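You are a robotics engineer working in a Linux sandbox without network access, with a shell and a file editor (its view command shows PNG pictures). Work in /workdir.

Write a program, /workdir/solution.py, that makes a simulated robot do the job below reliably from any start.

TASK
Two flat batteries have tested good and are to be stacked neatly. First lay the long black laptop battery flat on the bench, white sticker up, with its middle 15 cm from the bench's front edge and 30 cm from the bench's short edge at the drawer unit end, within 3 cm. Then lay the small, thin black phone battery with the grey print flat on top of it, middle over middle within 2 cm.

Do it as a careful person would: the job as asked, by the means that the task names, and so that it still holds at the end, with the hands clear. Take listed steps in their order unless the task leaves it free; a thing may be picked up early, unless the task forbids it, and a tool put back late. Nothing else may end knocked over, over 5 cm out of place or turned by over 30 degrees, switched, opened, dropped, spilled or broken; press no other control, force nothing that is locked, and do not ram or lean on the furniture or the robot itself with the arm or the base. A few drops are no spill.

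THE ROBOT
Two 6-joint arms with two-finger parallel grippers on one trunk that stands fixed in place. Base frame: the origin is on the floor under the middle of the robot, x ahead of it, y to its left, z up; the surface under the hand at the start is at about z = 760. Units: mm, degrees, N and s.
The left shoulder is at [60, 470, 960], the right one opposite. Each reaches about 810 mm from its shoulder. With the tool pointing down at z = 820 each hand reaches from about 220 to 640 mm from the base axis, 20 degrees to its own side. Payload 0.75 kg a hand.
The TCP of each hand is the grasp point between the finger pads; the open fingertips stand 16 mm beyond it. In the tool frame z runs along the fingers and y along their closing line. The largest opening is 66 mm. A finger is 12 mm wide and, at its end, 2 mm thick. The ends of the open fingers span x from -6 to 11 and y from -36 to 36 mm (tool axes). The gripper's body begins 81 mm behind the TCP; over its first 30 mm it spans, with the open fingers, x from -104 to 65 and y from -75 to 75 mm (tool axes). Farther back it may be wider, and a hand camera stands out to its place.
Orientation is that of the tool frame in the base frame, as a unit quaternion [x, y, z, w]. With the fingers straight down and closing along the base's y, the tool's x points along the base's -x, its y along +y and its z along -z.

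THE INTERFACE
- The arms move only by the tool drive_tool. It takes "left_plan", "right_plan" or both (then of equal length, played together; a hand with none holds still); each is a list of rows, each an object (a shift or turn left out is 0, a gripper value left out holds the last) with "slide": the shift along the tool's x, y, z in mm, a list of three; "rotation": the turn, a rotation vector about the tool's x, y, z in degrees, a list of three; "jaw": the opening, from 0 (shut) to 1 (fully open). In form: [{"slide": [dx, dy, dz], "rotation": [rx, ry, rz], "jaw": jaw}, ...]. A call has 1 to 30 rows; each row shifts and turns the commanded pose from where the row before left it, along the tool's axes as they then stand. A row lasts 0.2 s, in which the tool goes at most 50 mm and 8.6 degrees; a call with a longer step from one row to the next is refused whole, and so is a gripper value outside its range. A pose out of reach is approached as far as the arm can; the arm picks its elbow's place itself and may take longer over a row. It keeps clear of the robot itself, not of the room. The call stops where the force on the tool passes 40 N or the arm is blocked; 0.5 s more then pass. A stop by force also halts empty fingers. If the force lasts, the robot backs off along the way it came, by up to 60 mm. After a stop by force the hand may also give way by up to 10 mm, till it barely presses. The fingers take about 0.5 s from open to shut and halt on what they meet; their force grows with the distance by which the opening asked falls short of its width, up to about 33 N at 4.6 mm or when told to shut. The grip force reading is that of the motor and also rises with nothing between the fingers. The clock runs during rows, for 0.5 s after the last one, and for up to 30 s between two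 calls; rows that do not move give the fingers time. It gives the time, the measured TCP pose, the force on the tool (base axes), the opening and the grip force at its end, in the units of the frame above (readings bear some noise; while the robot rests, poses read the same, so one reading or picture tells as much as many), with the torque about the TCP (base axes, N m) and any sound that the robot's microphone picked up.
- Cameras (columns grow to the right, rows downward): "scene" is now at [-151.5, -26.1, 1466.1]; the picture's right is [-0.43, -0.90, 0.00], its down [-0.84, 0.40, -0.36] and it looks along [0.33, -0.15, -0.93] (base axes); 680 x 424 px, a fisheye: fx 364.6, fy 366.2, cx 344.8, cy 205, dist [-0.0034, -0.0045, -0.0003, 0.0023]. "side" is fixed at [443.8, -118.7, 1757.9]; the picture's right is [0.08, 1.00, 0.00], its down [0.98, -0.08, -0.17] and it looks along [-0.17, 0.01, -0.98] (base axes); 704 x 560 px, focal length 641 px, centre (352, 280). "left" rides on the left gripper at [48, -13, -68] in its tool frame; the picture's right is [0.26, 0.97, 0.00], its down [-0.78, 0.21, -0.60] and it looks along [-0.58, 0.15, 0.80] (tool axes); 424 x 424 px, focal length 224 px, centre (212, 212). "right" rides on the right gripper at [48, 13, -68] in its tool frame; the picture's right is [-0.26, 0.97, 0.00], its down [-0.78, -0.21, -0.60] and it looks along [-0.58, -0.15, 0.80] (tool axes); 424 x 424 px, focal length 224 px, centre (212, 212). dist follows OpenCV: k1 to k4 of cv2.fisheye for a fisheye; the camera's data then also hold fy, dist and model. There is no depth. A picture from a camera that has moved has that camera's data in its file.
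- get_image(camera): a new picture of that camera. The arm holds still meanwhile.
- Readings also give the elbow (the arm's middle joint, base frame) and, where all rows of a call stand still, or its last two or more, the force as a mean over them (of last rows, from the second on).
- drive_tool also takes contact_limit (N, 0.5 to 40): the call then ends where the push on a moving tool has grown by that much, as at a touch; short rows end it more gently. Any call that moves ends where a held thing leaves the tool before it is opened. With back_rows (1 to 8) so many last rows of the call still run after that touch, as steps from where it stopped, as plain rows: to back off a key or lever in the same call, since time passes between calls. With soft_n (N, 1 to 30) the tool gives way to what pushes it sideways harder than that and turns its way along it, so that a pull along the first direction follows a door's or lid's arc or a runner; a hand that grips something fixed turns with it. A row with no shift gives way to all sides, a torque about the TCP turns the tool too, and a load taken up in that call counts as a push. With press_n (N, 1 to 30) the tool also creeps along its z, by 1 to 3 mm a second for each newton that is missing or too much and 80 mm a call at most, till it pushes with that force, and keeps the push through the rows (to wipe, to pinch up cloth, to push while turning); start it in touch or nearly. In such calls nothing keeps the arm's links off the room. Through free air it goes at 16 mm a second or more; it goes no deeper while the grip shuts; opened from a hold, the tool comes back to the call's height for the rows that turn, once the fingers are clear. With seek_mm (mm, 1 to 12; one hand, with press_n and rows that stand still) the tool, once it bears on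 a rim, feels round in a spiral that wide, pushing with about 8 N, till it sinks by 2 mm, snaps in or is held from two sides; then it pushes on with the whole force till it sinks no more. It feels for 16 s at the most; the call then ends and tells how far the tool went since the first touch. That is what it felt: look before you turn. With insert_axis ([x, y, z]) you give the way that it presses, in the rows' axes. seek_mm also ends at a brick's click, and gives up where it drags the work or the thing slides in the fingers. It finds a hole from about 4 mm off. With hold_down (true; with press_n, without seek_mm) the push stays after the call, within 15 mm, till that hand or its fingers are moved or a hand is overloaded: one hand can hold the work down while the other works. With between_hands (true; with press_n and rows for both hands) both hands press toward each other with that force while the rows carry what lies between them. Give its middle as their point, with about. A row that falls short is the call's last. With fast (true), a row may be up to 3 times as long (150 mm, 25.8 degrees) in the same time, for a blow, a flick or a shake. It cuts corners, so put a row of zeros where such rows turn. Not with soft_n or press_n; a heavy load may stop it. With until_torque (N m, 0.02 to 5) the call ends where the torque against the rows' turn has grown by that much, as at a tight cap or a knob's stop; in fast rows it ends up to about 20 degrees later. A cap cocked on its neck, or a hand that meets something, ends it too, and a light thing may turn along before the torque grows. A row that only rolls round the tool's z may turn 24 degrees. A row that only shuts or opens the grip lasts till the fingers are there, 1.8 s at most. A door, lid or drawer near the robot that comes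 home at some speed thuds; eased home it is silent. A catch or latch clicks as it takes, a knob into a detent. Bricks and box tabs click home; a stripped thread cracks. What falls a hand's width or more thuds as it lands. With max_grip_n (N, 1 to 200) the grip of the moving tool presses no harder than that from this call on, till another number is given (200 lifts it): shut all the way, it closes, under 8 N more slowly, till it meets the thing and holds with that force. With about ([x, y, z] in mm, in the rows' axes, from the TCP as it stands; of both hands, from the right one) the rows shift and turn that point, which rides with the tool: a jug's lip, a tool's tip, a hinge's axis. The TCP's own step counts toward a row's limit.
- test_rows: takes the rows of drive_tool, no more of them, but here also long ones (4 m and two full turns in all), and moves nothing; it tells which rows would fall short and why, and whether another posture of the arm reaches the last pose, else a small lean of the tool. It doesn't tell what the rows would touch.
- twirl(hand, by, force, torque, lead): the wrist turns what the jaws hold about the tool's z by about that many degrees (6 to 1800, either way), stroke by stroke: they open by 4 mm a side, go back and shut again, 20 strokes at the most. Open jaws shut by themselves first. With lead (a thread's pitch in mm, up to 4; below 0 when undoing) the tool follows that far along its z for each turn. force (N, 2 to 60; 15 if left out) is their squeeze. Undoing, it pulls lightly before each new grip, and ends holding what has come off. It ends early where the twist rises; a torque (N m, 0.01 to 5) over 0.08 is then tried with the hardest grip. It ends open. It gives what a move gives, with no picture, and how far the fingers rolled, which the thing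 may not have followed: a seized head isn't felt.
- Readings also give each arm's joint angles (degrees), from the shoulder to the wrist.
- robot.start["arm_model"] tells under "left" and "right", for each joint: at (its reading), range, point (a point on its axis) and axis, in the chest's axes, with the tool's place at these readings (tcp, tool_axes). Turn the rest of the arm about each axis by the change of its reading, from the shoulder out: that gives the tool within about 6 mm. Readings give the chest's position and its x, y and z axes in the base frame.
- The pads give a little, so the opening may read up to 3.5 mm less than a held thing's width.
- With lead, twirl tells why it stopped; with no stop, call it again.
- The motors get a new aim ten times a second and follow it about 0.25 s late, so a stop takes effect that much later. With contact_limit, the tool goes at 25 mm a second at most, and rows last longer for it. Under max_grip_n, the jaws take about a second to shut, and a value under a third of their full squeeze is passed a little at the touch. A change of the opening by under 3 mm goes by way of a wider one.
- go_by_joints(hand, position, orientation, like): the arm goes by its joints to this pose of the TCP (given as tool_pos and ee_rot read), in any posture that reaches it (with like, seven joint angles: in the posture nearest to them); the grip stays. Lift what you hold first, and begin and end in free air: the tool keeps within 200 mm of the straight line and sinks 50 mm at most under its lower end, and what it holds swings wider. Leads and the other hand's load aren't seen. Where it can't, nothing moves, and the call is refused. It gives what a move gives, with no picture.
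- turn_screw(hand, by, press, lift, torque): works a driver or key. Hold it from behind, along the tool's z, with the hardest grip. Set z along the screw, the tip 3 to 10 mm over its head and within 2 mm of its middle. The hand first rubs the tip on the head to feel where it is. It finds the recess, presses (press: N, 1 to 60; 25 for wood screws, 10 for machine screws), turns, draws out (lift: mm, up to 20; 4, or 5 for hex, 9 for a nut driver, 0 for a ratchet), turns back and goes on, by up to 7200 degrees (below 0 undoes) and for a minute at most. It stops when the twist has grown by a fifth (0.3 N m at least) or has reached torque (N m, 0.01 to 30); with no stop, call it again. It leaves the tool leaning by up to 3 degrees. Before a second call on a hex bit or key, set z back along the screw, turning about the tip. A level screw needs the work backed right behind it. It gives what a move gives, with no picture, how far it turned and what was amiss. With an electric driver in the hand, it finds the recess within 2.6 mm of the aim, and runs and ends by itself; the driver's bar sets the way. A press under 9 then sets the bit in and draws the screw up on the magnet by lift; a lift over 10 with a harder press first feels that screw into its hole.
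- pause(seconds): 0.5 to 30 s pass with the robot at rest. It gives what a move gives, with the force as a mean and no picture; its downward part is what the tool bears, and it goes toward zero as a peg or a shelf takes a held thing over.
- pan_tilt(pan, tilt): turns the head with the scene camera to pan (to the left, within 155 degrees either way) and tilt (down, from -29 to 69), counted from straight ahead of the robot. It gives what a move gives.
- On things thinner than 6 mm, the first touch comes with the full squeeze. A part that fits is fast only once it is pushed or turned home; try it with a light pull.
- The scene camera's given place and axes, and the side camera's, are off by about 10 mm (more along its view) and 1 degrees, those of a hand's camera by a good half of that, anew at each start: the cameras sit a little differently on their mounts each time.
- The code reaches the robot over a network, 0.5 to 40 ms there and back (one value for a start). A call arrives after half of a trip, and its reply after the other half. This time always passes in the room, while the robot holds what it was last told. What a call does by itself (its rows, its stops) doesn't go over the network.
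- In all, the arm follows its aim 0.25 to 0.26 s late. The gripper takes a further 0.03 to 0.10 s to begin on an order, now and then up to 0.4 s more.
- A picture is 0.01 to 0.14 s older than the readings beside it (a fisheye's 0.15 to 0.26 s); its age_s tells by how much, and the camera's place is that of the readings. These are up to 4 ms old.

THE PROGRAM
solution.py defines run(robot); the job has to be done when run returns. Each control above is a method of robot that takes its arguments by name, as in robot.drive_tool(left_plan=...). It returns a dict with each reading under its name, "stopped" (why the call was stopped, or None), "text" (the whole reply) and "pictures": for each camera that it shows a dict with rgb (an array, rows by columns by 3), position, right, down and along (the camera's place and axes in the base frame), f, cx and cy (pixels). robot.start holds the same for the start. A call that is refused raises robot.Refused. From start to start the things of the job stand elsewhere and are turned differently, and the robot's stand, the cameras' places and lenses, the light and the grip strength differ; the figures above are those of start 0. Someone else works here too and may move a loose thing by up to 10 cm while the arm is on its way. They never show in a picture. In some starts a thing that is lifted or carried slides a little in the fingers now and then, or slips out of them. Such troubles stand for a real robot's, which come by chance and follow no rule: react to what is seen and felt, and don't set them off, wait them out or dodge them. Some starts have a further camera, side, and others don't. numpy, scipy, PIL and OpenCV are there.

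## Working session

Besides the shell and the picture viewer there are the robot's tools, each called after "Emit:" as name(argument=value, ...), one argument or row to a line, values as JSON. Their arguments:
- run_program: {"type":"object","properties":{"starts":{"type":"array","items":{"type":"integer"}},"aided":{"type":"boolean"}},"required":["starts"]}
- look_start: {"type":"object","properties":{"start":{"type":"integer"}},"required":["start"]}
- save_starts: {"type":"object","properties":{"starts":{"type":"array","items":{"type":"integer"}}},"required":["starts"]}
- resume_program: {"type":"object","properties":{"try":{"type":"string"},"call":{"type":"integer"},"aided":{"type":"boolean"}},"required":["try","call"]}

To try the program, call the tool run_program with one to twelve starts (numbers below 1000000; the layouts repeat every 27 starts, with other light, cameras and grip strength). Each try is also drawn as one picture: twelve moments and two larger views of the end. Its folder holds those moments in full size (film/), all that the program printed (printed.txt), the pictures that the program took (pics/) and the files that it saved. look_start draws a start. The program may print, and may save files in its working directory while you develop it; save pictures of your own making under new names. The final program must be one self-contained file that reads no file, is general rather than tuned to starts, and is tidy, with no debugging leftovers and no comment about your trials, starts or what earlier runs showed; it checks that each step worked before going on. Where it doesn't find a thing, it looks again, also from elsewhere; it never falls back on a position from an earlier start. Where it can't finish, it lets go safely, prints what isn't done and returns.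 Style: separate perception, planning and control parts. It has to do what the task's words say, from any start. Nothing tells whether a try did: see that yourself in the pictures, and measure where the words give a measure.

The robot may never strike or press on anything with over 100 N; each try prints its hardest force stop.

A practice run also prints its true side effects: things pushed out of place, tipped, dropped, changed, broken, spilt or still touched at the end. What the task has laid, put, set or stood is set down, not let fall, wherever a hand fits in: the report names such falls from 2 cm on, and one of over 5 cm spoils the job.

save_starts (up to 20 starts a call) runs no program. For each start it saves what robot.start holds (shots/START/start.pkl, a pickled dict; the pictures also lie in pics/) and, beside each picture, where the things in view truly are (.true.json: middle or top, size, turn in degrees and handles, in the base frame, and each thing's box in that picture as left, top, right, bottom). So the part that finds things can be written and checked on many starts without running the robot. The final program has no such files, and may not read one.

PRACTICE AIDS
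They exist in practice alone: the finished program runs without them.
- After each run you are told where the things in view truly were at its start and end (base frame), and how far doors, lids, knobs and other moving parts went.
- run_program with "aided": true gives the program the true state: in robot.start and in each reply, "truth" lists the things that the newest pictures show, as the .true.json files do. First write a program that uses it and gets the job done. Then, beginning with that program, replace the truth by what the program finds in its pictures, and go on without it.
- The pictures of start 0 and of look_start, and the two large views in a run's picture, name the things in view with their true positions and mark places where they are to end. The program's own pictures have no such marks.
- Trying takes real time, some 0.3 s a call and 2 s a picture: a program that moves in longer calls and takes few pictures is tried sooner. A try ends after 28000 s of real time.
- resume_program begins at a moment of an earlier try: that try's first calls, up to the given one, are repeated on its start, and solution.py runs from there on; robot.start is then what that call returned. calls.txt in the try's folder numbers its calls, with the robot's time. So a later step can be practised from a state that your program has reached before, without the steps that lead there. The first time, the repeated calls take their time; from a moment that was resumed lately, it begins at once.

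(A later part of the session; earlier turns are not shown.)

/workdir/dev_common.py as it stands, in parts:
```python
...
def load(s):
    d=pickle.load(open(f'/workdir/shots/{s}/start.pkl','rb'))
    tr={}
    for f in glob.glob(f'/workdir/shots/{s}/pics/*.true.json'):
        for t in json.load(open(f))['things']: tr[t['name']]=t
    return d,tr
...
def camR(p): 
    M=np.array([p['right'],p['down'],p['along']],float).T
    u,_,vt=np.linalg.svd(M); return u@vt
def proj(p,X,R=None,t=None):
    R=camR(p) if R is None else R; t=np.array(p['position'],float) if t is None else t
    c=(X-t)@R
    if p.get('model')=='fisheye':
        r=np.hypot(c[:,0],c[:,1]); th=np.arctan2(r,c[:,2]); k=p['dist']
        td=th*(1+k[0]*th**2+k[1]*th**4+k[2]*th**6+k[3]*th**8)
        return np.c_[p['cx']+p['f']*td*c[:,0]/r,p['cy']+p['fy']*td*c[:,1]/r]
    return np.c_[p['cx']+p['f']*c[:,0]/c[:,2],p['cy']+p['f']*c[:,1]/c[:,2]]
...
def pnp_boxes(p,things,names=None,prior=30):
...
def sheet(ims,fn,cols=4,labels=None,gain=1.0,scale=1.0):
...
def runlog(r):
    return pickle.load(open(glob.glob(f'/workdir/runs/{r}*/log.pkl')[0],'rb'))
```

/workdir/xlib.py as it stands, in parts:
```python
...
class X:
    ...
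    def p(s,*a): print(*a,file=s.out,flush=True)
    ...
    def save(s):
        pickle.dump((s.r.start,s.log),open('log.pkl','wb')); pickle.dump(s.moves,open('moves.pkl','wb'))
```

```bash
cd /workdir; for s in 9 16 29; do echo == $s; grep -E "^(!!|MOVED|hover|low|shut|lift|carry|\{|open)" runs/006_start$s/out.txt | sed -E 's/ +/ /g; s/.size.: \[[^]]*\],//' | cut -c1-125 | head -19; done
```

```text
== 9
hover0 r at [ 569.9 -203.5 807.8] err [1.8 3.8 8. ] rot [ 0.1 0.7 -0.2] F [4.9, 2.9, 5.1] w 66.0
low0 r at [ 569.3 -203.8 780.8] err [1.6 4.5 8.5] rot [ 0.1 0.8 -0.1] F [3.7, 2.1, 5.9] w 66.0
shut r at [ 568.7 -203.3 780.1] err [1. 5. 7.8] rot [ 0.8 0.7 -0.3] F [1.5, 0.7, 6.1] w 38.5
lift0 r at [ 564.4 -206.6 780.2] err [ -4.1 2.9 -12.2] rot [ 0.7 -0.8 0.2] F [14.0, 6.5, -6.6] w 38.2
lift1 r at [ 566.3 -207.9 791.1] err [ -7.3 -0.5 -21.3] rot [ 0.1 -2. 0.8] F [-0.8, -1.7, -6.6] w 29.9
!! stopped in row 3 (right hand): the held thing left the tool; the commanded pose is now the measured one | 
lift2 r at [ 570.3 -205.2 799.9] err [0. 0. 0.] rot [0. 0. 0.] F [10.9, 5.4, 1.5] w 0.0
{'name': 'laptop battery', 'centre': [568.0, -204.0, 768.0],  'yaw': -139.0, 'tilt': 0, 'foot_top_z': [760.0, 776.0]}
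carry0 r at [ 555.6 -168.5 799.4] err [ 0.4 -1.9 -0.8] rot [ 0.2 -0.3 0.3] F [10.9, 5.7, 0.6] w 0.0
carry0 r at [ 540. -128.4 805.3] err [-0.5 -1.5 4.3] rot [-0. 0. -0.1] F [-13.2, -10.3, 2.8] w 0.0
carry1 r at [ 540.1 -128.2 800.9] err [-1.3 -1. 4.9] rot [-0. -0.1 -0.1] F [-14.8, -9.8, 4.4] w 0.0
carry0 r at [528.4 -91.2 799.6] err [ 0.5 -1.3 4.3] rot [ 0. 0.1 -0.2] F [-18.9, -14.8, 2.8] w 0.0
carry0 r at [512.8 -52.8 799.2] err [ 1. -1.1 3.3] rot [-0. 0.1 -0.3] F [-19.3, -17.5, 3.4] w 0.0
{'name': 'laptop battery', 'centre': [568.0, -204.0, 768.0],  'yaw': -139.0, 'tilt': 0, 'foot_top_z': [760.0, 776.0]}
lower0 r at [513.9 -51.9 783. ] err [ 2.6 -0. 8.1] rot [-0. 0.4 -0.3] F [0.7, -0.2, 4.3] w 0.0
lower1 r at [513. -52.5 779. ] err [3.3 0.5 8.9] rot [-0. 0.6 -0.2] F [3.8, 3.7, 4.8] w 0.0
open r at [511.6 -50.4 778.8] err [1.9 2.6 8.7] rot [ 0.1 0.8 -0.3] F [11.4, 10.0, 9.4] w 65.6
== 16
MOVED [ 553. -192. 768.] {'name': 'laptop battery', 'centre': [510.0, -152.0, 768.0],  'yaw': -135.0, 'tilt': 0, 'foot_top_z'
hover0 r at [ 503.5 -157.2 792.9] err [-1.9 -1.3 -7.1] rot [ 0. -1. 0.4] F [11.9, 7.6, -2.5] w 66.0
hover1 r at [ 501. -158.1 796. ] err [ -7.4 -3.9 -18.4] rot [ 0.2 -2.1 0.6] F [-1.3, -1.8, -8.3] w 66.0
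hover2 r at [ 506.6 -154.2 808. ] err [ -7.3 -2.6 -17.6] rot [ 0.3 -2.1 0.6] F [-2.0, -0.7, -8.6] w 66.0
low0 r at [ 514.4 -150.5 805.5] err [0.6 2.4 7.7] rot [0. 0.4 0.1] F [2.9, 2.5, 5.4] w 66.0
low1 r at [ 510.8 -153.2 786.7] err [ 4.9 4.7 14.2] rot [-0. 1.1 -0. ] F [4.0, 2.0, 12.8] w 66.0
low2 r at [ 510.1 -153.4 786.5] err [ 8.5 6.8 20.5] rot [-0.5 2.2 0.1] F [9.4, 5.1, 15.1] w 66.0
low3 r at [ 509.6 -153.6 786.4] err [11.6 8.7 26.7] rot [-1. 3.2 0.1] F [9.7, 7.2, 17.4] w 66.0
shut r at [ 508.5 -152.1 787.1] err [10.5 10.2 27.4] rot [-0.2 3.6 -0.4] F [5.6, 4.8, 16.3] w 0.0
lift0 r at [ 503.6 -156.4 787.4] err [ 7.6 9.3 14.5] rot [-0.1 2.7 -0.2] F [14.3, 11.3, 4.6] w 0.0
lift1 r at [ 499.1 -161.5 787.6] err [0.2 3.3 1.9] rot [ 0.1 0.7 -0. ] F [-0.8, 2.3, 1.1] w 0.0
lift2 r at [ 503.1 -159.2 797.1] err [-3.2 -0.4 -1.2] rot [ 0.3 -0.3 0.2] F [-11.0, -7.4, -0.6] w 0.0
lift3 r at [ 508.6 -155.7 804.1] err [-1.1 -0.6 2.7] rot [0.2 0.2 0. ] F [-14.6, -9.0, 1.5] w 0.0
{'name': 'laptop battery', 'centre': [486.0, -145.0, 768.0],  'yaw': -134.0, 'tilt': 0, 'foot_top_z': [760.0, 776.0]}
carry0 r at [ 510. -130.5 800.8] err [ 0.9 -1.3 3.3] rot [0.2 0.2 0.1] F [-14.3, -11.8, 1.4] w 0.0
carry0 r at [ 510.6 -104.3 800.3] err [ 2.1 -1.3 3.4] rot [0.1 0.2 0. ] F [-14.1, -13.6, 2.5] w 0.0
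carry0 r at [509.9 -78.6 800. ] err [ 1.2 -1.3 3.1] rot [ 0. 0.1 -0. ] F [-14.9, -15.2, 2.5] w 0.0
carry0 r at [513.1 -54.1 800.2] err [ 2. -2.4 3.1] rot [ 0.1 0.2 -0.1] F [-16.9, -15.9, 3.0] w 0.0
{'name': 'laptop battery', 'centre': [486.0, -145.0, 768.0],  'yaw': -134.0, 'tilt': 0, 'foot_top_z': [760.0, 776.0]}
== 29
hover0 r at [ 520. -164.3 806.5] err [2.6 2.2 8. ] rot [ 0.4 0.3 -0.6] F [4.8, 3.1, 6.9] w 66.1
low0 r at [ 520.4 -164.3 783. ] err [ 3. 1.8 10.7] rot [ 0.4 0.4 -0.6] F [-0.2, -1.7, 10.9] w 66.1
low1 r at [ 520.5 -164.3 782.9] err [ 3.5 1.5 13.4] rot [ 0.3 0.6 -0.5] F [-2.8, -4.2, 14.0] w 66.1
low2 r at [ 520.6 -164.3 782.8] err [ 4.1 1.1 16. ] rot [ 0.3 0.6 -0.6] F [4.4, 0.0, 18.0] w 66.1
low3 r at [ 520.7 -164.3 782.8] err [ 4.8 0.8 18.6] rot [ 0.3 0.6 -0.6] F [4.6, -2.2, 22.2] w 66.1
!! stopped in row 1 (right hand): the force on the tool passed its limit at 40 N (the readings are from after the stop); the 
shut r at [ 518.9 -161.6 783.5] err [ 3. 3.5 19.3] rot [ 0.7 0.6 -0.5] F [7.6, 5.2, 0.4] w 47.6
lift0 r at [ 515.1 -165.9 783.5] err [-1.9 1.5 2.6] rot [0.7 0.1 1. ] F [12.0, 7.1, -8.5] w 47.6
lift1 r at [ 516.9 -166.4 797.7] err [-5. -0.9 0.1] rot [ 0.6 -0.2 1.5] F [-4.0, -0.1, -8.9] w 47.6
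lift2 r at [ 522.7 -163.6 807.1] err [-2.3 -0.6 6.9] rot [0.5 0.1 0.8] F [-7.9, -4.0, -5.9] w 47.6
lift3 r at [ 524.3 -163.4 805.3] err [ 2. -0.1 12. ] rot [0.3 0.3 0.4] F [16.5, 9.7, -1.9] w 47.6
{'name': 'laptop battery', 'centre': [515.0, -159.0, 768.0],  'yaw': -89.0, 'tilt': 0, 'foot_top_z': [760.0, 776.0]}
carry0 r at [ 489.5 -144.4 794.3] err [ 1.5 -2.8 6.1] rot [ 0.5 -0.1 0.4] F [21.2, 11.6, -5.8] w 47.6
carry1 r at [ 486.2 -143.7 795.9] err [-2.3 -4.8 1.8] rot [ 0.3 -0.4 1.1] F [-1.0, -2.7, -10.3] w 47.6
carry0 r at [ 463.9 -116.7 803.4] err [ 1.6 -2. 5. ] rot [ 0.5 -0.3 0.7] F [18.6, 12.1, -6.6] w 47.6
carry1 r at [ 459.9 -119.2 800.2] err [ 1.5 -1.8 5. ] rot [ 0.2 -0.3 0.6] F [19.5, 12.5, -7.0] w 47.6
carry0 r at [429. -97.3 800.9] err [ 0.5 -1.9 5.6] rot [ 0.3 -0.3 0.6] F [16.6, 12.4, -6.3] w 47.6
carry0 r at [400.9 -75.9 801.1] err [ 1.4 -2.8 6.5] rot [ 0.4 -0.5 0.4] F [15.9, 14.0, -6.9] w 47.6
{'name': 'laptop battery', 'centre': [488.0, -153.0, 768.0],  'yaw': -84.0, 'tilt': 0, 'foot_top_z': [760.0, 776.0]}
```

```bash
cd /workdir; python3 -c "
from dev_common import *
ims=[];lb=[]
for s in (9,16,29):
    st,log=runlog(f'006_start{s}')
    for e in log:
        if e[0] in('Lhover','Llow','Lshut','Llift','Lcarried'): ims.append(e[2]['pictures']['right']['rgb']); lb.append(f'{s} {e[0]}')
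sheet(ims,'viz/a.png',5,lb,1.3,0.8)
"
```

```text
(no output)
```

View /workdir/viz/a.png

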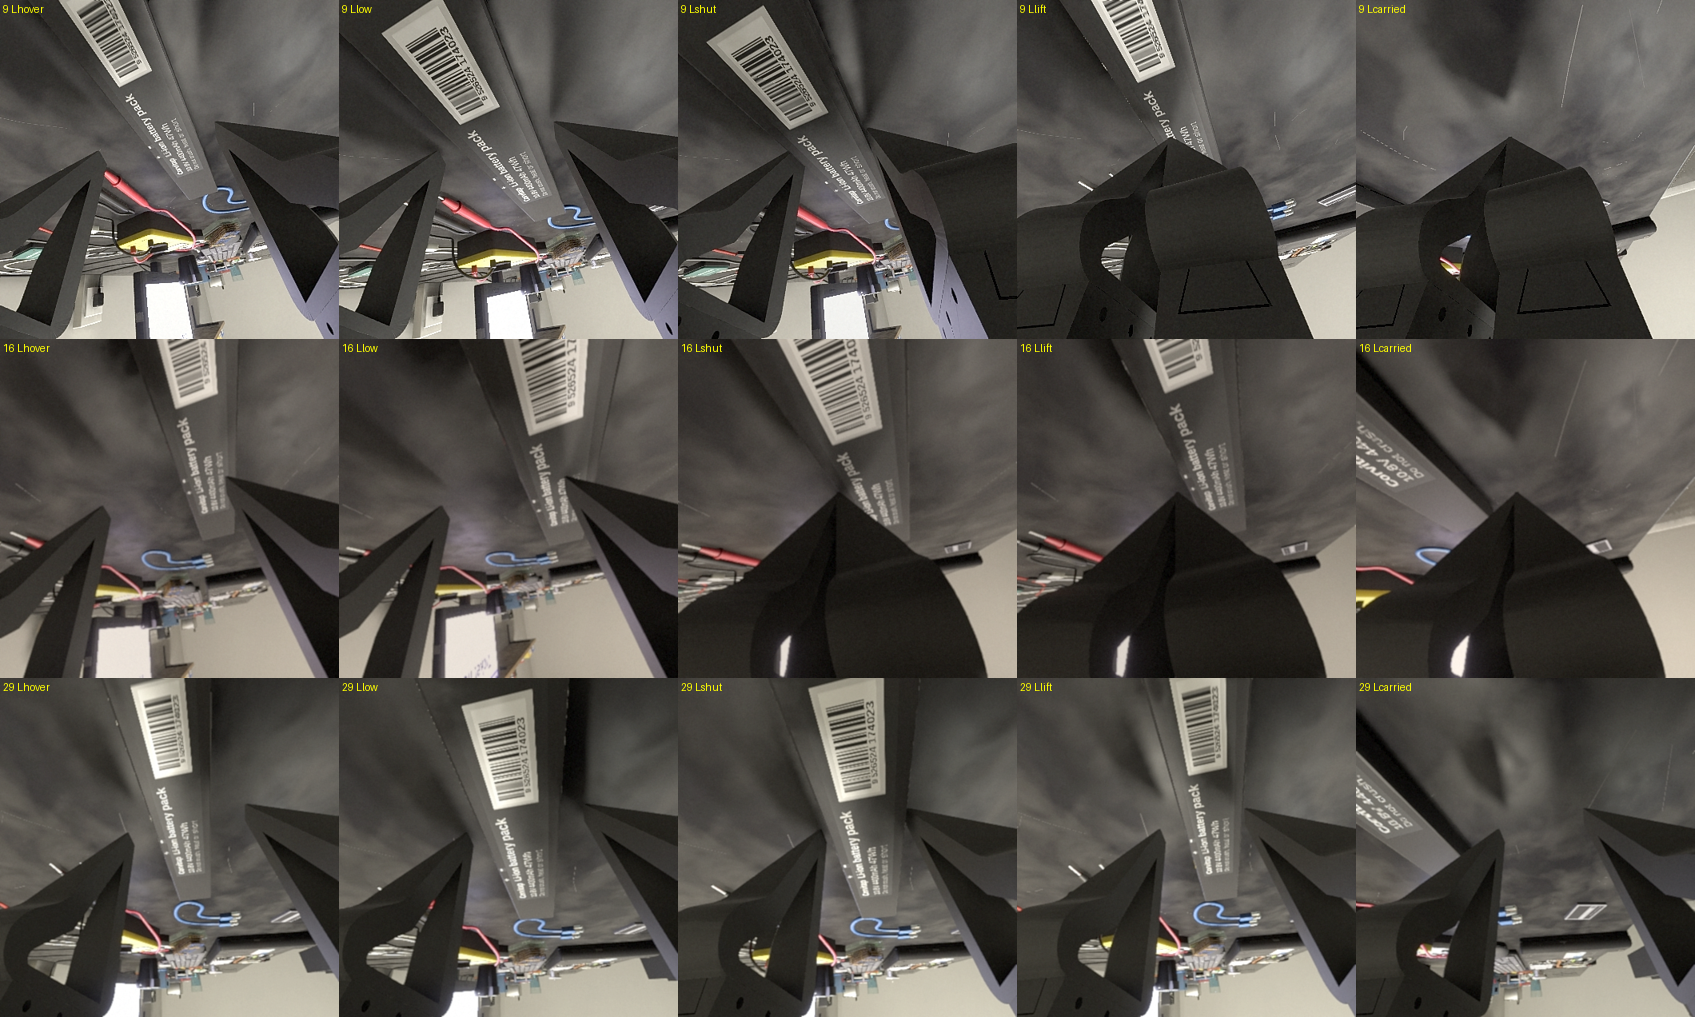

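```bash
cd /workdir; cat > t2.py <<'EOF'
from dev_common import *
import cv2
ims=[]
for r in ['006_start9','006_start29','006_start1']:
    st,log=runlog(r)
    e=[e for e in log if e[0]=='parked' and e[1]=='side'][0][2]; p=e['pictures']['side']
    rv,t,f=pnp_boxes(p,e['truth'],['laptop battery','phone battery','label printer','first network plug','second network plug','red test probe'])
    R=Rot.from_rotvec(rv,degrees=True).as_matrix()@camR(p); t=t+np.array(p['position'])
    L=[t for t in e['truth'] if t['name']=='laptop battery'][0]
    S=5
    gx,gy=np.meshgrid(np.arange(-150,150,1/S),np.arange(30,-30,-1/S))
    X=Rot.from_euler('z',L['yaw'],degrees=True).apply(np.c_[gx.ravel(),gy.ravel(),gx.ravel()*0+8])+L['centre']
    u=proj(p,X,R,t).reshape(*gx.shape,2).astype(np.float32)-0.5
    a=cv2.remap(p['rgb'],u[...,0],u[...,1],cv2.INTER_CUBIC)
    for x in range(-150,150,10): cv2.line(a,((x+150)*S,0),((x+150)*S,20 if x%50==0 else 8),(255,255,0))
    for y in range(-30,30,10): cv2.line(a,(0,(y+30)*S),(15,(y+30)*S),(255,255,0))
    ims.append(a)
sheet(ims,'viz/a.png',1,None,1.4)
EOF
python3 t2.py
```

```text
(no output)
```

View /workdir/viz/a.png

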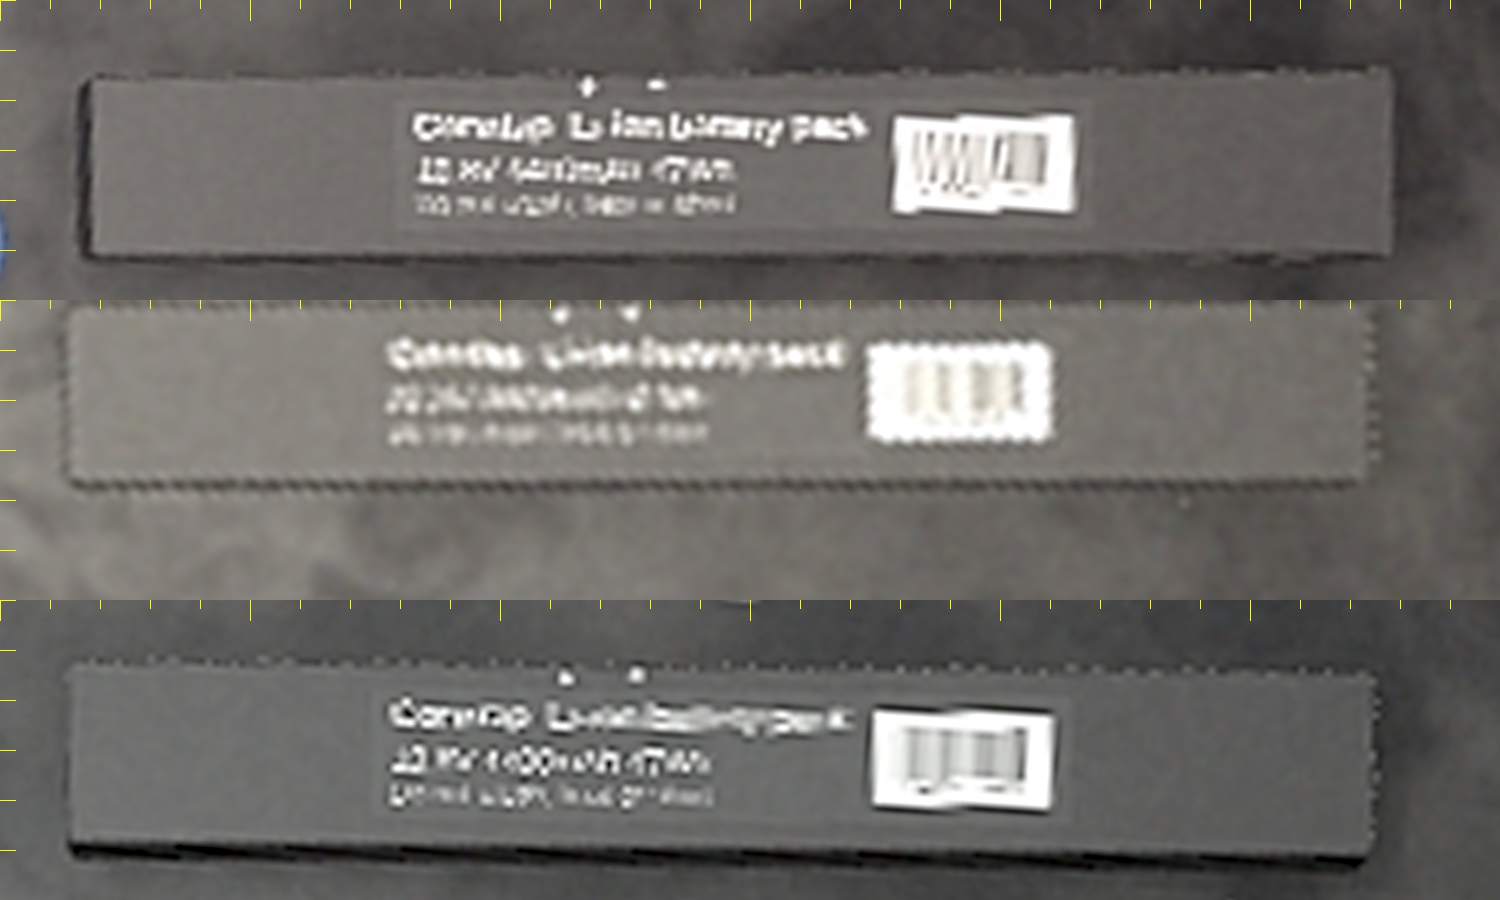

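```bash
cd /workdir; cat > pc.py <<'EOF'
from dataclasses import dataclass, replace
import cv2
import numpy as np
from scipy.optimize import least_squares
from scipy.spatial.transform import Rotation
BENCH_Z=760.
UP=np.array([0.,0,1])
def wrap(a,around=0.): return (a-around+180)%360-180+around
def turn(deg): return Rotation.from_euler('z',deg,degrees=True)

@dataclass(frozen=True)
class Battery:
    name:str
    size:tuple
    marks:tuple     # x0,x1,y0,y1,level
    window:tuple    # x0,x1,y0,y1

LAPTOP=Battery('laptop battery',(260.,36.,16.),(
    (30.5,66.5,-9.6,9.6,1.0),(37,61.5,-4.5,6.5,-.45),
    (-65.5,-38,5,10,.55),(-34.5,-16,5,10,.5),(-14.5,8,5,10,.5),(10,25,5,10,.55),
    (-65,-1.5,-3.4,1.2,.35),(-65,-1.5,-10,-6.2,.2),(-32.3,-29.7,14.4,17,.5),(-18.3,-15.7,15.3,16.7,.6)),(-80,80,-16,17))
PHONE=Battery('phone battery',(60.,42.,5.),(
    (-30,30,-21,21,1.0),(-27.8,27.8,0,18.8,-1.0),(-27.8,27.8,-18.8,-8.4,-1.0),
    (19,27.3,-7.3,-1.1,-.6),(-26.5,16,-5.2,-3.2,.25),(-12.5,24.5,-15,-12.5,.3)),(-34,34,-25,25))

class View:
    def __init__(self,picture,free=None):
        self.rgb=picture['rgb']
        self.grey=self.rgb.astype(np.float32).mean(axis=2)
        self.origin=np.array(picture['position'],float)
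        self.axes=Rotation.from_matrix(np.array([picture[k] for k in('right','down','along')]).T).as_matrix()
        self.focal=np.array([picture['f'],picture.get('fy',picture['f'])])
        self.centre=np.array([picture['cx'],picture['cy']])-.5
        self.dist=picture['dist'] if picture.get('model')=='fisheye' else None
        self.free=np.ones(self.grey.shape,np.uint8) if free is None else free
    def _bend(self,a):
        return a*np.polyval([*self.dist[::-1],1],a*a)
    def project(self,points):
        local=(points-self.origin)@self.axes
        depth=local[...,2:]
        flat=local[...,:2]/np.maximum(depth,1e-3)
        if self.dist is not None:
            r=np.linalg.norm(flat,axis=-1,keepdims=True)+1e-9
            flat=flat*self._bend(np.arctan(r))/r
        return np.where(depth>1,np.clip(self.centre+self.focal*flat,-1e4,1e4),-1e4)
    def rays(self,px):
        flat=(px-self.centre)/self.focal
        if self.dist is not None:
            r=np.linalg.norm(flat,axis=-1,keepdims=True)+1e-9
            a=r.copy()
            for _ in range(4): a+=r-self._bend(a)
            flat=flat*np.tan(a)/r
        return np.concatenate([flat,np.ones_like(flat[...,:1])],-1)@self.axes.T
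    def ground(self,px,z):
        d=self.rays(px)
        return self.origin+d*(z-self.origin[2])/np.minimum(d[...,2:],-1e-3)
    def top_view(self,low,high,z,cell,image=None):
        """rows run along y, columns along x"""
        x,y=np.meshgrid(np.arange(low[0],high[0],cell),np.arange(low[1],high[1],cell))
        px=self.project(np.dstack([x,y,np.full_like(x,z)])).astype(np.float32)
        image=self.grey if image is None else image
        return (cv2.remap(image,px,None,cv2.INTER_LINEAR,borderMode=cv2.BORDER_REPLICATE),
                cv2.remap(self.free,px,None,cv2.INTER_NEAREST)>0)

def render(b,x,y,bx,by):
    out=np.zeros_like(x)
    for x0,x1,y0,y1,level in b.marks:
        out+=level/4*(np.tanh((x-x0)/bx)-np.tanh((x-x1)/bx))*(np.tanh((y-y0)/by)-np.tanh((y-y1)/by))
    return out

@dataclass
class Sighting:
    top:np.ndarray
    rot:Rotation
    score:float
    seen:float=1.
    cov:np.ndarray=None
    @property
    def yaw(self):
        a=self.rot.apply([1,0,0]); return np.degrees(np.arctan2(a[1],a[0]))

def on_face(view,rays,top,rot):
    M=rot.as_matrix(); o=(view.origin-top)@M; d=rays@M
    return o[:2]+d[...,:2]*(-o[2]/np.minimum(d[...,2:],-1e-3))

def fit_print(view,b,top,rot,z0,sz=8.,st=4.,blurs=(3.,1.5,.6),normal=UP):
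    x0,x1,y0,y1=b.window
    grid=np.stack(np.meshgrid(np.linspace(x0,x1,17),np.linspace(y0,y1,9),0.),-1).reshape(-1,3)
    h,w=view.grey.shape
    for blur in blurs:
        px=view.project(top+rot.apply(grid))
        ij=np.round(px).astype(int)
        inside=(ij>=0).all(1)&(ij<[w,h]).all(1)
        seen=view.free[ij[inside,1],ij[inside,0]].sum()/len(ij)
        if seen<.35: return None
        lo,hi=np.maximum(ij[inside].min(0)-12,0),np.minimum(ij[inside].max(0)+12,[w,h])
        area=cv2.contourArea(cv2.convexHull(ij[inside].astype(np.int32)))
        stride=max(1,int(np.sqrt(area/2500)))
        scale=np.clip(np.sqrt(area)/70,.4,2.)
        sigma=max(blur*scale,.5*stride)
        image=cv2.GaussianBlur(view.grey,(0,0),sigma)
        px=np.stack(np.meshgrid(np.arange(lo[0],hi[0],stride),np.arange(lo[1],hi[1],stride)),-1).reshape(-1,2)
        rays=view.rays(px); q=on_face(view,rays,top,rot)
        span=np.hypot(on_face(view,view.rays(px+[1,0]),top,rot)-q,on_face(view,view.rays(px+[0,1]),top,rot)-q)
        soft=1.2*np.hypot(sigma,.8)*span
        pad=np.minimum(sigma*span,4)
        keep=((q>[x0,y0]-pad)&(q<[x1,y1]+pad)).all(1)&(view.free[px[:,1],px[:,0]]>0)
        if keep.sum()<60: return None
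        px,rays,soft,q=px[keep],rays[keep],soft[keep],q[keep]
        shade=np.linalg.qr(np.c_[np.ones(len(q)),q])[0]
        flat=lambda v:v-shade@(shade.T@v)
        unit=lambda v:v/(np.linalg.norm(v)+1e-9)
        seen_print=unit(flat(image[px[:,1],px[:,0]]))
        def pose(p): return top+p[:3],Rotation.from_rotvec(p[3:],degrees=True)*rot
        def drawn(p): return unit(flat(render(b,*on_face(view,rays,*pose(p)).T,*soft.T)))
        weight=np.sqrt(min(len(q)/(4*sigma**2+4)*stride**2,300)/.1)
        def residual(p):
            t,r=pose(p)
            return np.r_[weight*(drawn(p)-seen_print),(t[2]-z0)/sz,np.degrees(r.apply(UP)-normal)/st]
        res=least_squares(lambda p:residual(p-1),np.ones(6),diff_step=1e-2,ftol=1e-3,xtol=1e-3,max_nfev=15)
        score=drawn(res.x-1)@seen_print
        top,rot=pose(res.x-1)
        if score<.3: return None
    return Sighting(top,rot,score,seen,np.linalg.inv(res.jac.T@res.jac+1e-6*np.eye(6)))

def candidates(view,b,low,high,z,count=5,cell=2.):
    top,ok=view.top_view(low,high,z,cell)
    if ok.sum()<50: return []
    w=cv2.GaussianBlur(ok.astype(np.float32),(0,0),12/cell)+1e-3
    img=np.log(top+12)*ok
    img=(img-cv2.GaussianBlur(img,(0,0),12/cell)/w)*ok
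    img=cv2.GaussianBlur(img,(0,0),1.5/cell)
    x0,x1,y0,y1=b.window
    r=int(np.hypot(x1,y1)/cell)+1
    gx,gy=np.meshgrid(*[np.arange(-r,r+1)*cell]*2)
    best=np.zeros_like(img); yaws=np.zeros_like(img)
    corr=lambda a,k:cv2.filter2D(a,-1,k.astype(np.float32),borderType=cv2.BORDER_CONSTANT)
    for yaw in np.arange(0,360,360/np.ceil(2*np.pi*np.hypot(x1,y1)/7)):
        c,s=np.cos(np.radians(yaw)),np.sin(np.radians(yaw))
        x,y=c*gx+s*gy,c*gy-s*gx
        inside=((x>x0-3)&(x<x1+3)&(y>y0-3)&(y<y1+3))
        t=render(b,x,y,3.,3.).astype(np.float32)
        t=(t-cv2.GaussianBlur(t,(0,0),12/cell,borderType=cv2.BORDER_CONSTANT))*inside
        t=(t-t[inside].mean())*inside
        ncc=corr(img,t/np.linalg.norm(t))/np.sqrt(np.maximum(corr(img*img,inside),0)+inside.sum()*.04**2)
        yaws[ncc>best]=yaw; best=np.maximum(best,ncc)
    out=[]
    for _ in range(count):
        i,j=np.unravel_index(best.argmax(),best.shape)
        out.append((np.array([low[0]+j*cell,low[1]+i*cell,z]),yaws[i,j],best[i,j]))
        cv2.circle(best,(int(j),int(i)),int(14/cell),0,-1)
    return out
EOF
cat > t3.py <<'EOF'
from dev_common import *
from pc import *
import time,sys
np.set_printoptions(precision=1,suppress=True,linewidth=200)
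res=[]
for r in ['005_start0','005_start7','006_start9','006_start29','006_start1','006_start3','006_start16']:
    st,log=runlog(r)
    for e in log:
        tag,c=e[:2]; p=e[2]['pictures'][c]; T={t['name']:t for t in e[2]['truth']}
        for b in (LAPTOP,PHONE):
            if b.name not in T or 'box' not in T[b.name]: continue
            if b is LAPTOP and not(c=='right' and tag[0]=='L' or tag[0]=='G'): continue
            if b is PHONE and not(c=='left' and tag[0]=='P'): continue
            v=View(p); t=T[b.name]; z=t['foot_top_z'][1]; cen=np.array(t['centre'])
            t0=time.time()
            C=candidates(v,b,cen[:2]-120,cen[:2]+120,z,3); t1=time.time()
            F=[fit_print(v,b,top,turn(y),z) for top,y,s in C]; F=[f for f in F if f]
            if not F: print(r,tag,'none'); continue
            f=max(F,key=lambda f:f.score)
            tool=np.array(e[3][c+'_tool_pos'] if len(e)>3 else [0,0,0])
            n=f.rot.apply(UP)
            res.append((r,tag,c,b.name,f,p,t,e[3]))
            if r in sys.argv: print(r[4:],tag,f'c{C[0][2]:.2f} s{f.score:.2f} seen{f.seen:.1f}',f.top-[*cen[:2],z],f'yaw{wrap(f.yaw-t["yaw"]):.1f}',np.degrees(n[:2]),np.sqrt(np.diag(f.cov))[2:],f'{t1-t0:.1f} {time.time()-t1:.1f}')
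pickle.dump(res,open('fits.pkl','wb'))
EOF
python3 t3.py 006_start9 006_start29
```

```text
(no output)
```

```bash
cd /workdir; sed -i "s/ or 'box' not in T\[b.name\]//" t3.py; python3 t3.py 006_start9 006_start29
```

```text
Traceback (most recent call last):
  File "/workdir/t3.py", line 12, in <module>
    if b is LAPTOP and not(c=='right' and tag[0]=='L' or tag[0]=='G'): continue
                                                         ~~~^^^
IndexError: string index out of range
```

```bash
cd /workdir; sed -i "s/tag\[0\]/tag[:1]/g" t3.py; python3 t3.py 006_start9 006_start29
```

```text
start9 L150 c0.51 s0.93 seen0.7 [ 11.2 -14.4 -11.1] yaw7.3 [-0.2 -2. ] [1.6 1.3 2.1 0.2] 0.2 0.2
start9 L100 c0.54 s0.94 seen0.8 [  9.1 -10.1 -11.7] yaw7.8 [-1.9 -0.5] [1.2 1.2 2.  0.2] 0.2 0.2
start9 L60 c0.61 s0.93 seen0.8 [  7.1  -5.5 -11. ] yaw7.9 [-2.7  1.8] [0.9 1.2 1.8 0.2] 0.3 0.1
start9 L35 c0.60 s0.90 seen0.8 [  5.6  -2.9 -10.7] yaw7.8 [-3.1  3.4] [0.7 1.1 1.6 0.2] 0.2 0.1
start9 Lhover c0.62 s0.88 seen0.9 [ 4.1 -1.8 -9.4] yaw8.0 [-0.9  1.8] [0.4 0.7 1.1 0.2] 0.2 0.1
start9 Llow c0.58 s0.93 seen0.9 [ 3.3  1.2 -9.5] yaw8.4 [-1.3  2.3] [0.3 0.6 0.9 0.2] 0.2 0.1
start9 Lshut c0.59 s0.92 seen0.9 [ 4.3  1.5 -9.4] yaw8.8 [-1.8  2.7] [0.3 0.5 0.8 0.3] 0.2 0.3
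006_start9 Llift none
start9 Lcarried c0.49 s0.47 seen1.0 [  9.6 109.8  37.9] yaw-39.4 [-23.2   1. ] [0.2 1.3 0.4 0.5] 0.2 0.2
start9 Ldown c0.54 s0.55 seen0.8 [-12.2 105.8  15.2] yaw-45.3 [12.  28.4] [0.1 0.2 0.1 0.1] 0.2 0.2
start9 Laway c0.49 s0.48 seen0.6 [60.8 52.6 15.5] yaw-173.0 [4.2 6.9] [0.6 0.3 0.4 0.3] 0.2 0.1
start9 P150 c0.84 s0.98 seen0.7 [ 6.6 -2.4  2.7] yaw-2.5 [ 0.2 -1.5] [0.5 0.8 1.2 0.2] 0.1 0.3
start9 P100 c0.85 s0.97 seen0.9 [ 4.7 -2.6  1.8] yaw-2.7 [-1.2 -0.9] [0.3 0.5 0.4 0.1] 0.1 0.4
start9 P60 c0.84 s0.97 seen1.0 [ 3.8 -2.6  1.3] yaw-2.7 [-1.  -0.5] [0.2 0.4 0.3 0.1] 0.1 0.3
start9 P35 c0.84 s0.97 seen1.0 [ 3.5 -3.2  1.1] yaw-2.7 [-1.  -0.3] [0.2 0.3 0.2 0.1] 0.1 0.2
start9 P20 c0.81 s0.96 seen1.0 [ 3. -3.  1.] yaw-2.7 [-1.1 -0.3] [0.1 0.3 0.2 0.1] 0.1 0.3
start9 G60 c0.59 s0.82 seen0.4 [-113.9   46.3   34.4] yaw-134.9 [  2.1 -13. ] [0.3 0.1 0.3 0.3] 0.2 0.3
start9 G40 c0.64 s0.50 seen0.8 [-105.2   77.1   19.1] yaw46.7 [-2.8 -9.8] [0.2 0.1 0.4 0.1] 0.2 0.6
start9 G25 c0.53 s0.68 seen1.0 [-2.7 38.4 24.9] yaw-155.0 [ 6.  -9.8] [0.2 0.2 0.3 1.5] 0.3 0.1
start29 L150 c0.62 s0.96 seen0.8 [-10.7  18.5  -2.7] yaw-2.8 [-1.4 -6.9] [0.9 0.9 2.8 0.4] 0.2 0.3
start29 L100 c0.62 s0.95 seen0.8 [-9.5 15.4 -1.6] yaw-3.2 [-1.  -5.9] [0.7 0.7 2.4 0.3] 0.2 0.8
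start29 L60 c0.67 s0.94 seen0.8 [-8.2 13.1 -1.7] yaw-3.4 [-1.7 -5.2] [0.5 0.6 2.1 0.2] 0.3 0.1
start29 L35 c0.64 s0.88 seen0.9 [-7.4 10.7 -0.5] yaw-3.7 [-5.9 -3.5] [0.4 0.6 1.7 0.2] 0.2 0.1
start29 Lhover c0.72 s0.91 seen0.9 [-7.  10.2 -0.4] yaw-3.6 [-2.6 -4.4] [0.3 0.5 1.8 0.2] 0.2 0.1
start29 Llow c0.75 s0.93 seen0.9 [-5.9  8.8 -0.3] yaw-3.9 [-1.8 -4.1] [0.3 0.4 1.5 0.2] 0.2 0.2
start29 Lshut c0.66 s0.91 seen0.9 [-6.3  8.6  0. ] yaw-4.6 [-3.5 -3.6] [0.3 0.5 1.6 0.2] 0.2 0.1
start29 Llift c0.61 s0.90 seen0.9 [-6.8 10.   0.7] yaw-4.4 [-1.9 -3.9] [0.3 0.6 1.6 0.1] 0.2 0.2
start29 Lcarried c0.60 s0.59 seen0.4 [-92.6  15.5 -23.3] yaw176.3 [ -7.8 -13.6] [1.1 1.  2.  0.5] 0.2 0.5
start29 Ldown c0.63 s0.72 seen0.5 [-45.3  19.1 -23.2] yaw-172.8 [ -3.6 -20.4] [0.5 0.6 0.6 0.4] 0.2 0.5
start29 Laway c0.41 s0.66 seen0.4 [83.3 72.3  2.2] yaw-150.3 [-21.3   8.9] [1.  0.5 0.7 0.7] 0.2 0.7
start29 P150 c0.77 s0.96 seen0.8 [  0.5 -12.6  12.8] yaw2.7 [0.2 3. ] [0.4 1.  0.8 0.2] 0.1 0.3
start29 P100 c0.71 s0.97 seen1.0 [ 2.4 -7.7 11.3] yaw3.1 [0.2 3.6] [0.3 0.3 0.5 0.1] 0.1 0.5
start29 P60 c0.71 s0.96 seen1.0 [ 3.6 -4.1 10. ] yaw3.4 [0.  3.2] [0.2 0.3 0.4 0.1] 0.1 0.7
start29 P35 c0.70 s0.94 seen1.0 [ 4.3 -2.3  9.1] yaw3.6 [-0.2  3. ] [0.2 0.2 0.3 0.1] 0.1 0.3
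start29 P20 c0.69 s0.93 seen1.0 [ 4.5 -1.2  8.9] yaw3.8 [-0.4  3. ] [0.1 0.2 0.3 0.1] 0.1 0.5
start29 G60 c0.53 s0.96 seen1.0 [ 2.7 -4.4 10.3] yaw0.8 [0.9 4.3] [0.9 0.3 0.5 0.4] 0.2 0.3
start29 G40 c0.50 s0.94 seen1.0 [ 7.4 -6.8  8.3] yaw0.2 [0.  4.7] [0.8 0.3 0.5 0.5] 0.2 0.3
start29 G25 c0.54 s0.90 seen1.0 [ 30.9 -44.6  15.1] yaw-125.4 [16.7 13.3] [0.7 0.4 0.2 0.5] 0.2 0.5
006_start1 Lshut none
006_start1 G40 none
006_start16 Lshut none
006_start16 G40 none
```

```bash
cd /workdir; cat > t4.py <<'EOF'
from dev_common import *
from pc import *
res=pickle.load(open('fits.pkl','rb'))
out=[]
for b,S,ex,ey in ((LAPTOP,6,140,24),(PHONE,14,36,26)):
    gx,gy=np.meshgrid(np.arange(-ex,ex,1/S),np.arange(ey,-ey,-1/S))
    acc=0;W=0
    for r,tag,c,name,f,p,t,rd in res:
        if name!=b.name or f.score<.9 or f.seen<.7 or np.linalg.norm(f.top[:2]-t['centre'][:2])>30: continue
        v=View(p); X=f.top+f.rot.apply(np.c_[gx.ravel(),gy.ravel(),0*gx.ravel()])
        u=v.project(X).reshape(*gx.shape,2).astype(np.float32)
        a=cv2.remap(v.grey,u,None,cv2.INTER_CUBIC); ok=(u>1).all(-1)&(u<422).all(-1)
        m=render(b,gx,gy,.5,.5); k=ok&(abs(gx)<b.window[1])&(abs(gy)<b.window[3])
        co=np.polyfit(m[k],a[k],1); a=(a-co[1])/co[0]
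        dx=np.linalg.norm(np.gradient(u,axis=1),axis=-1);dy=np.linalg.norm(np.gradient(u,axis=0),axis=-1)
        w=ok*np.minimum(np.minimum(dx,dy)*S,2)**2
        acc=acc+w*a;W=W+w
    A=acc/(W+1e-9); np.save(f'viz/tex_{b.name[0]}.npy',np.array([gx,gy,A]))
    im=np.dstack([np.clip(A*170+60,0,255)]*3).astype(np.uint8)
    for x0,x1,y0,y1,l in list(b.marks)+[(-b.size[0]/2,b.size[0]/2,-b.size[1]/2,b.size[1]/2,0)]:
        for x in (x0,x1):
            for y in (y0,y1): cv2.drawMarker(im,(int(round((x+ex)*S)),int(round((ey-y)*S))),(255,0,0),cv2.MARKER_CROSS,8)
    out.append(im)
S=Image.new('RGB',(1680,1020));S.paste(Image.fromarray(out[0]),(0,0));S.paste(Image.fromarray(out[1]),(0,290));S.save('viz/a.png')
EOF
python3 t4.py; grep -h "^shut" runs/006*/out.txt | sed 's/.* w //' | xargs
```

```text
36.8 0.0 47.6 37.6 38.5
```

View /workdir/viz/a.png

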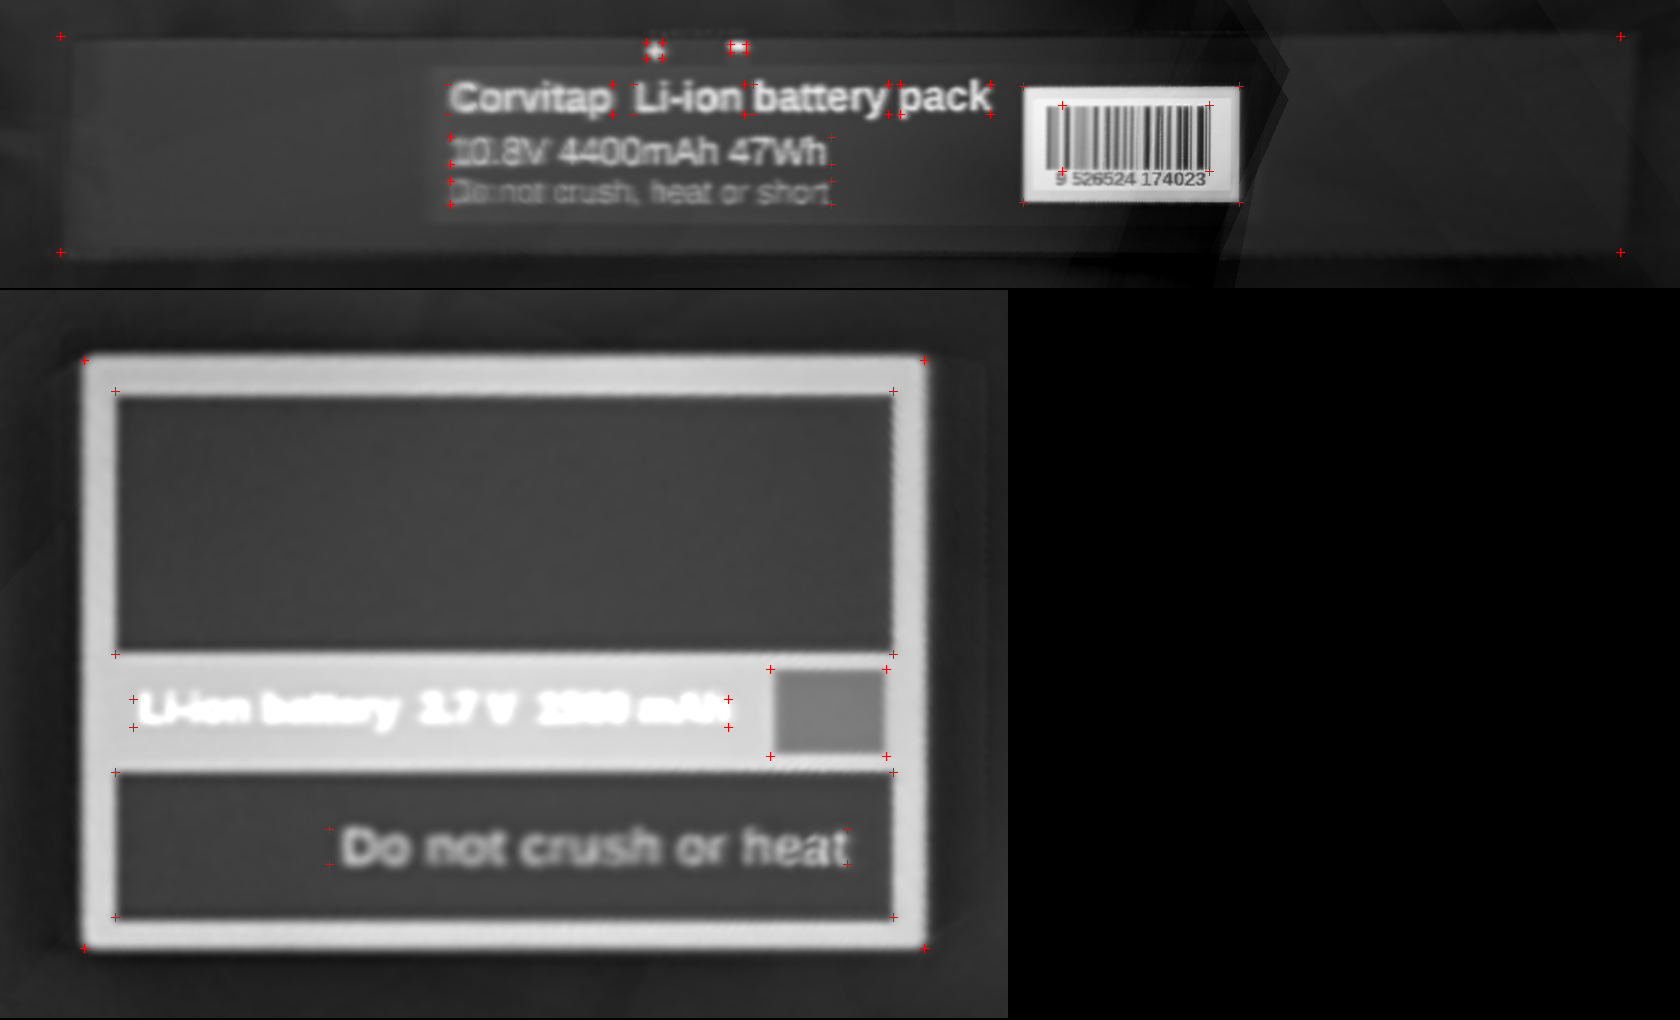

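```bash
cd /workdir; cat > t5.py <<'EOF'
from dev_common import *
from pc import *
lap=replace(LAPTOP,marks=((30.5,66.5,-9.6,9.6,1.0),(34.5,61.5,-4.5,6.5,-.45),(36,61,-7,-5,-.3),
    (-65.5,-38,5,10,.55),(-34.5,-16,5,10,.5),(-14.5,8,5,10,.5),(10,25,5,10,.55),
    (-65,-49,-3.4,1.2,.35),(-47,-20,-3.4,1.2,.35),(-18,-2,-3.4,1.2,.35),(-65,-1.5,-10,-6.2,.2),(-32.3,-29.7,14.4,17,.5),(-18.3,-15.7,15.3,16.7,.6)))
for b,sh,sc in ((lap,(1.8,-.4),262/261),(PHONE,(.03,.18),1.011)):
    gx,gy,A=np.load(f'viz/tex_{b.name[0]}.npy'); S=1/(gx[0,1]-gx[0,0])
    A=cv2.GaussianBlur(A,(0,0),S*.5)
    gx,gy,A=gx[::3,::3],gy[::3,::3],A[::3,::3]
    w=b.window;k=(gx>w[0])&(gx<w[1])&(gy>w[2])&(gy<w[3]+.5)
    x,y,a=gx[k],gy[k],A[k]
    m0=np.array(b.marks,float)
    def f(p):
        m=p[:-4].reshape(-1,5)
        return np.r_[render(replace(b,marks=m),x,y,p[-4],p[-4])+p[-3]+p[-2]*x+p[-1]*y-a,(m-m0).ravel()*.2]
    o=least_squares(f,np.r_[m0.ravel(),.8,0,0,0])
    m=o.x[:-4].reshape(-1,5); m[:,:2]=(m[:,:2]-sh[0])*sc; m[:,2:4]=(m[:,2:4]-sh[1])*sc; m[:,4]/=m[0,4]
    print(o.x[-4:]); print(',\n'.join('(%.1f, %.1f, %.1f, %.1f, %.2f)'%tuple(r) for r in m))
ims=[]
for r in ['006_start9','006_start29']:
    st,log=runlog(r)
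    for c in ('left','right'):
        for j in ('jaw1',):
            e=[e for e in log if e[0]==j and e[1]==c][0]; ims.append(e[2]['pictures'][c]['rgb'])
sheet(ims,'viz/a.png',2,None,1.8,1.6)
EOF
python3 t5.py
```

```text
[ 0.831267   -0.05180414 -0.00162449  0.00111454]
(28.9, 64.7, -8.9, 10.0, 1.00),
(32.6, 60.5, -3.9, 6.5, -0.45),
(34.5, 60.3, -6.8, -4.3, -0.35),
(-67.2, -39.7, 5.6, 10.3, 0.54),
(-36.6, -18.0, 5.6, 10.3, 0.51),
(-16.7, 5.9, 5.6, 10.3, 0.63),
(7.8, 23.3, 5.7, 10.2, 0.62),
(-66.9, -50.7, -3.4, 1.8, 0.35),
(-48.8, -22.1, -3.1, 1.5, 0.44),
(-20.4, -3.9, -3.1, 1.9, 0.42),
(-67.3, -3.1, -9.9, -5.8, 0.25),
(-34.1, -31.4, 14.8, 17.1, 0.76),
(-20.4, -17.4, 15.9, 17.6, 0.98)
[ 6.64235886e-01 -1.40258255e-01  7.57982707e-04 -2.72395189e-04]
(-30.5, 30.4, -21.4, 21.4, 1.00),
(-28.2, 28.1, 0.0, 18.6, -0.84),
(-28.1, 28.0, -19.4, -8.7, -0.84),
(19.6, 27.6, -7.3, -1.3, -0.52),
(-26.3, 16.4, -5.2, -3.1, 0.28),
(-12.2, 25.1, -15.4, -13.0, 0.38)
```

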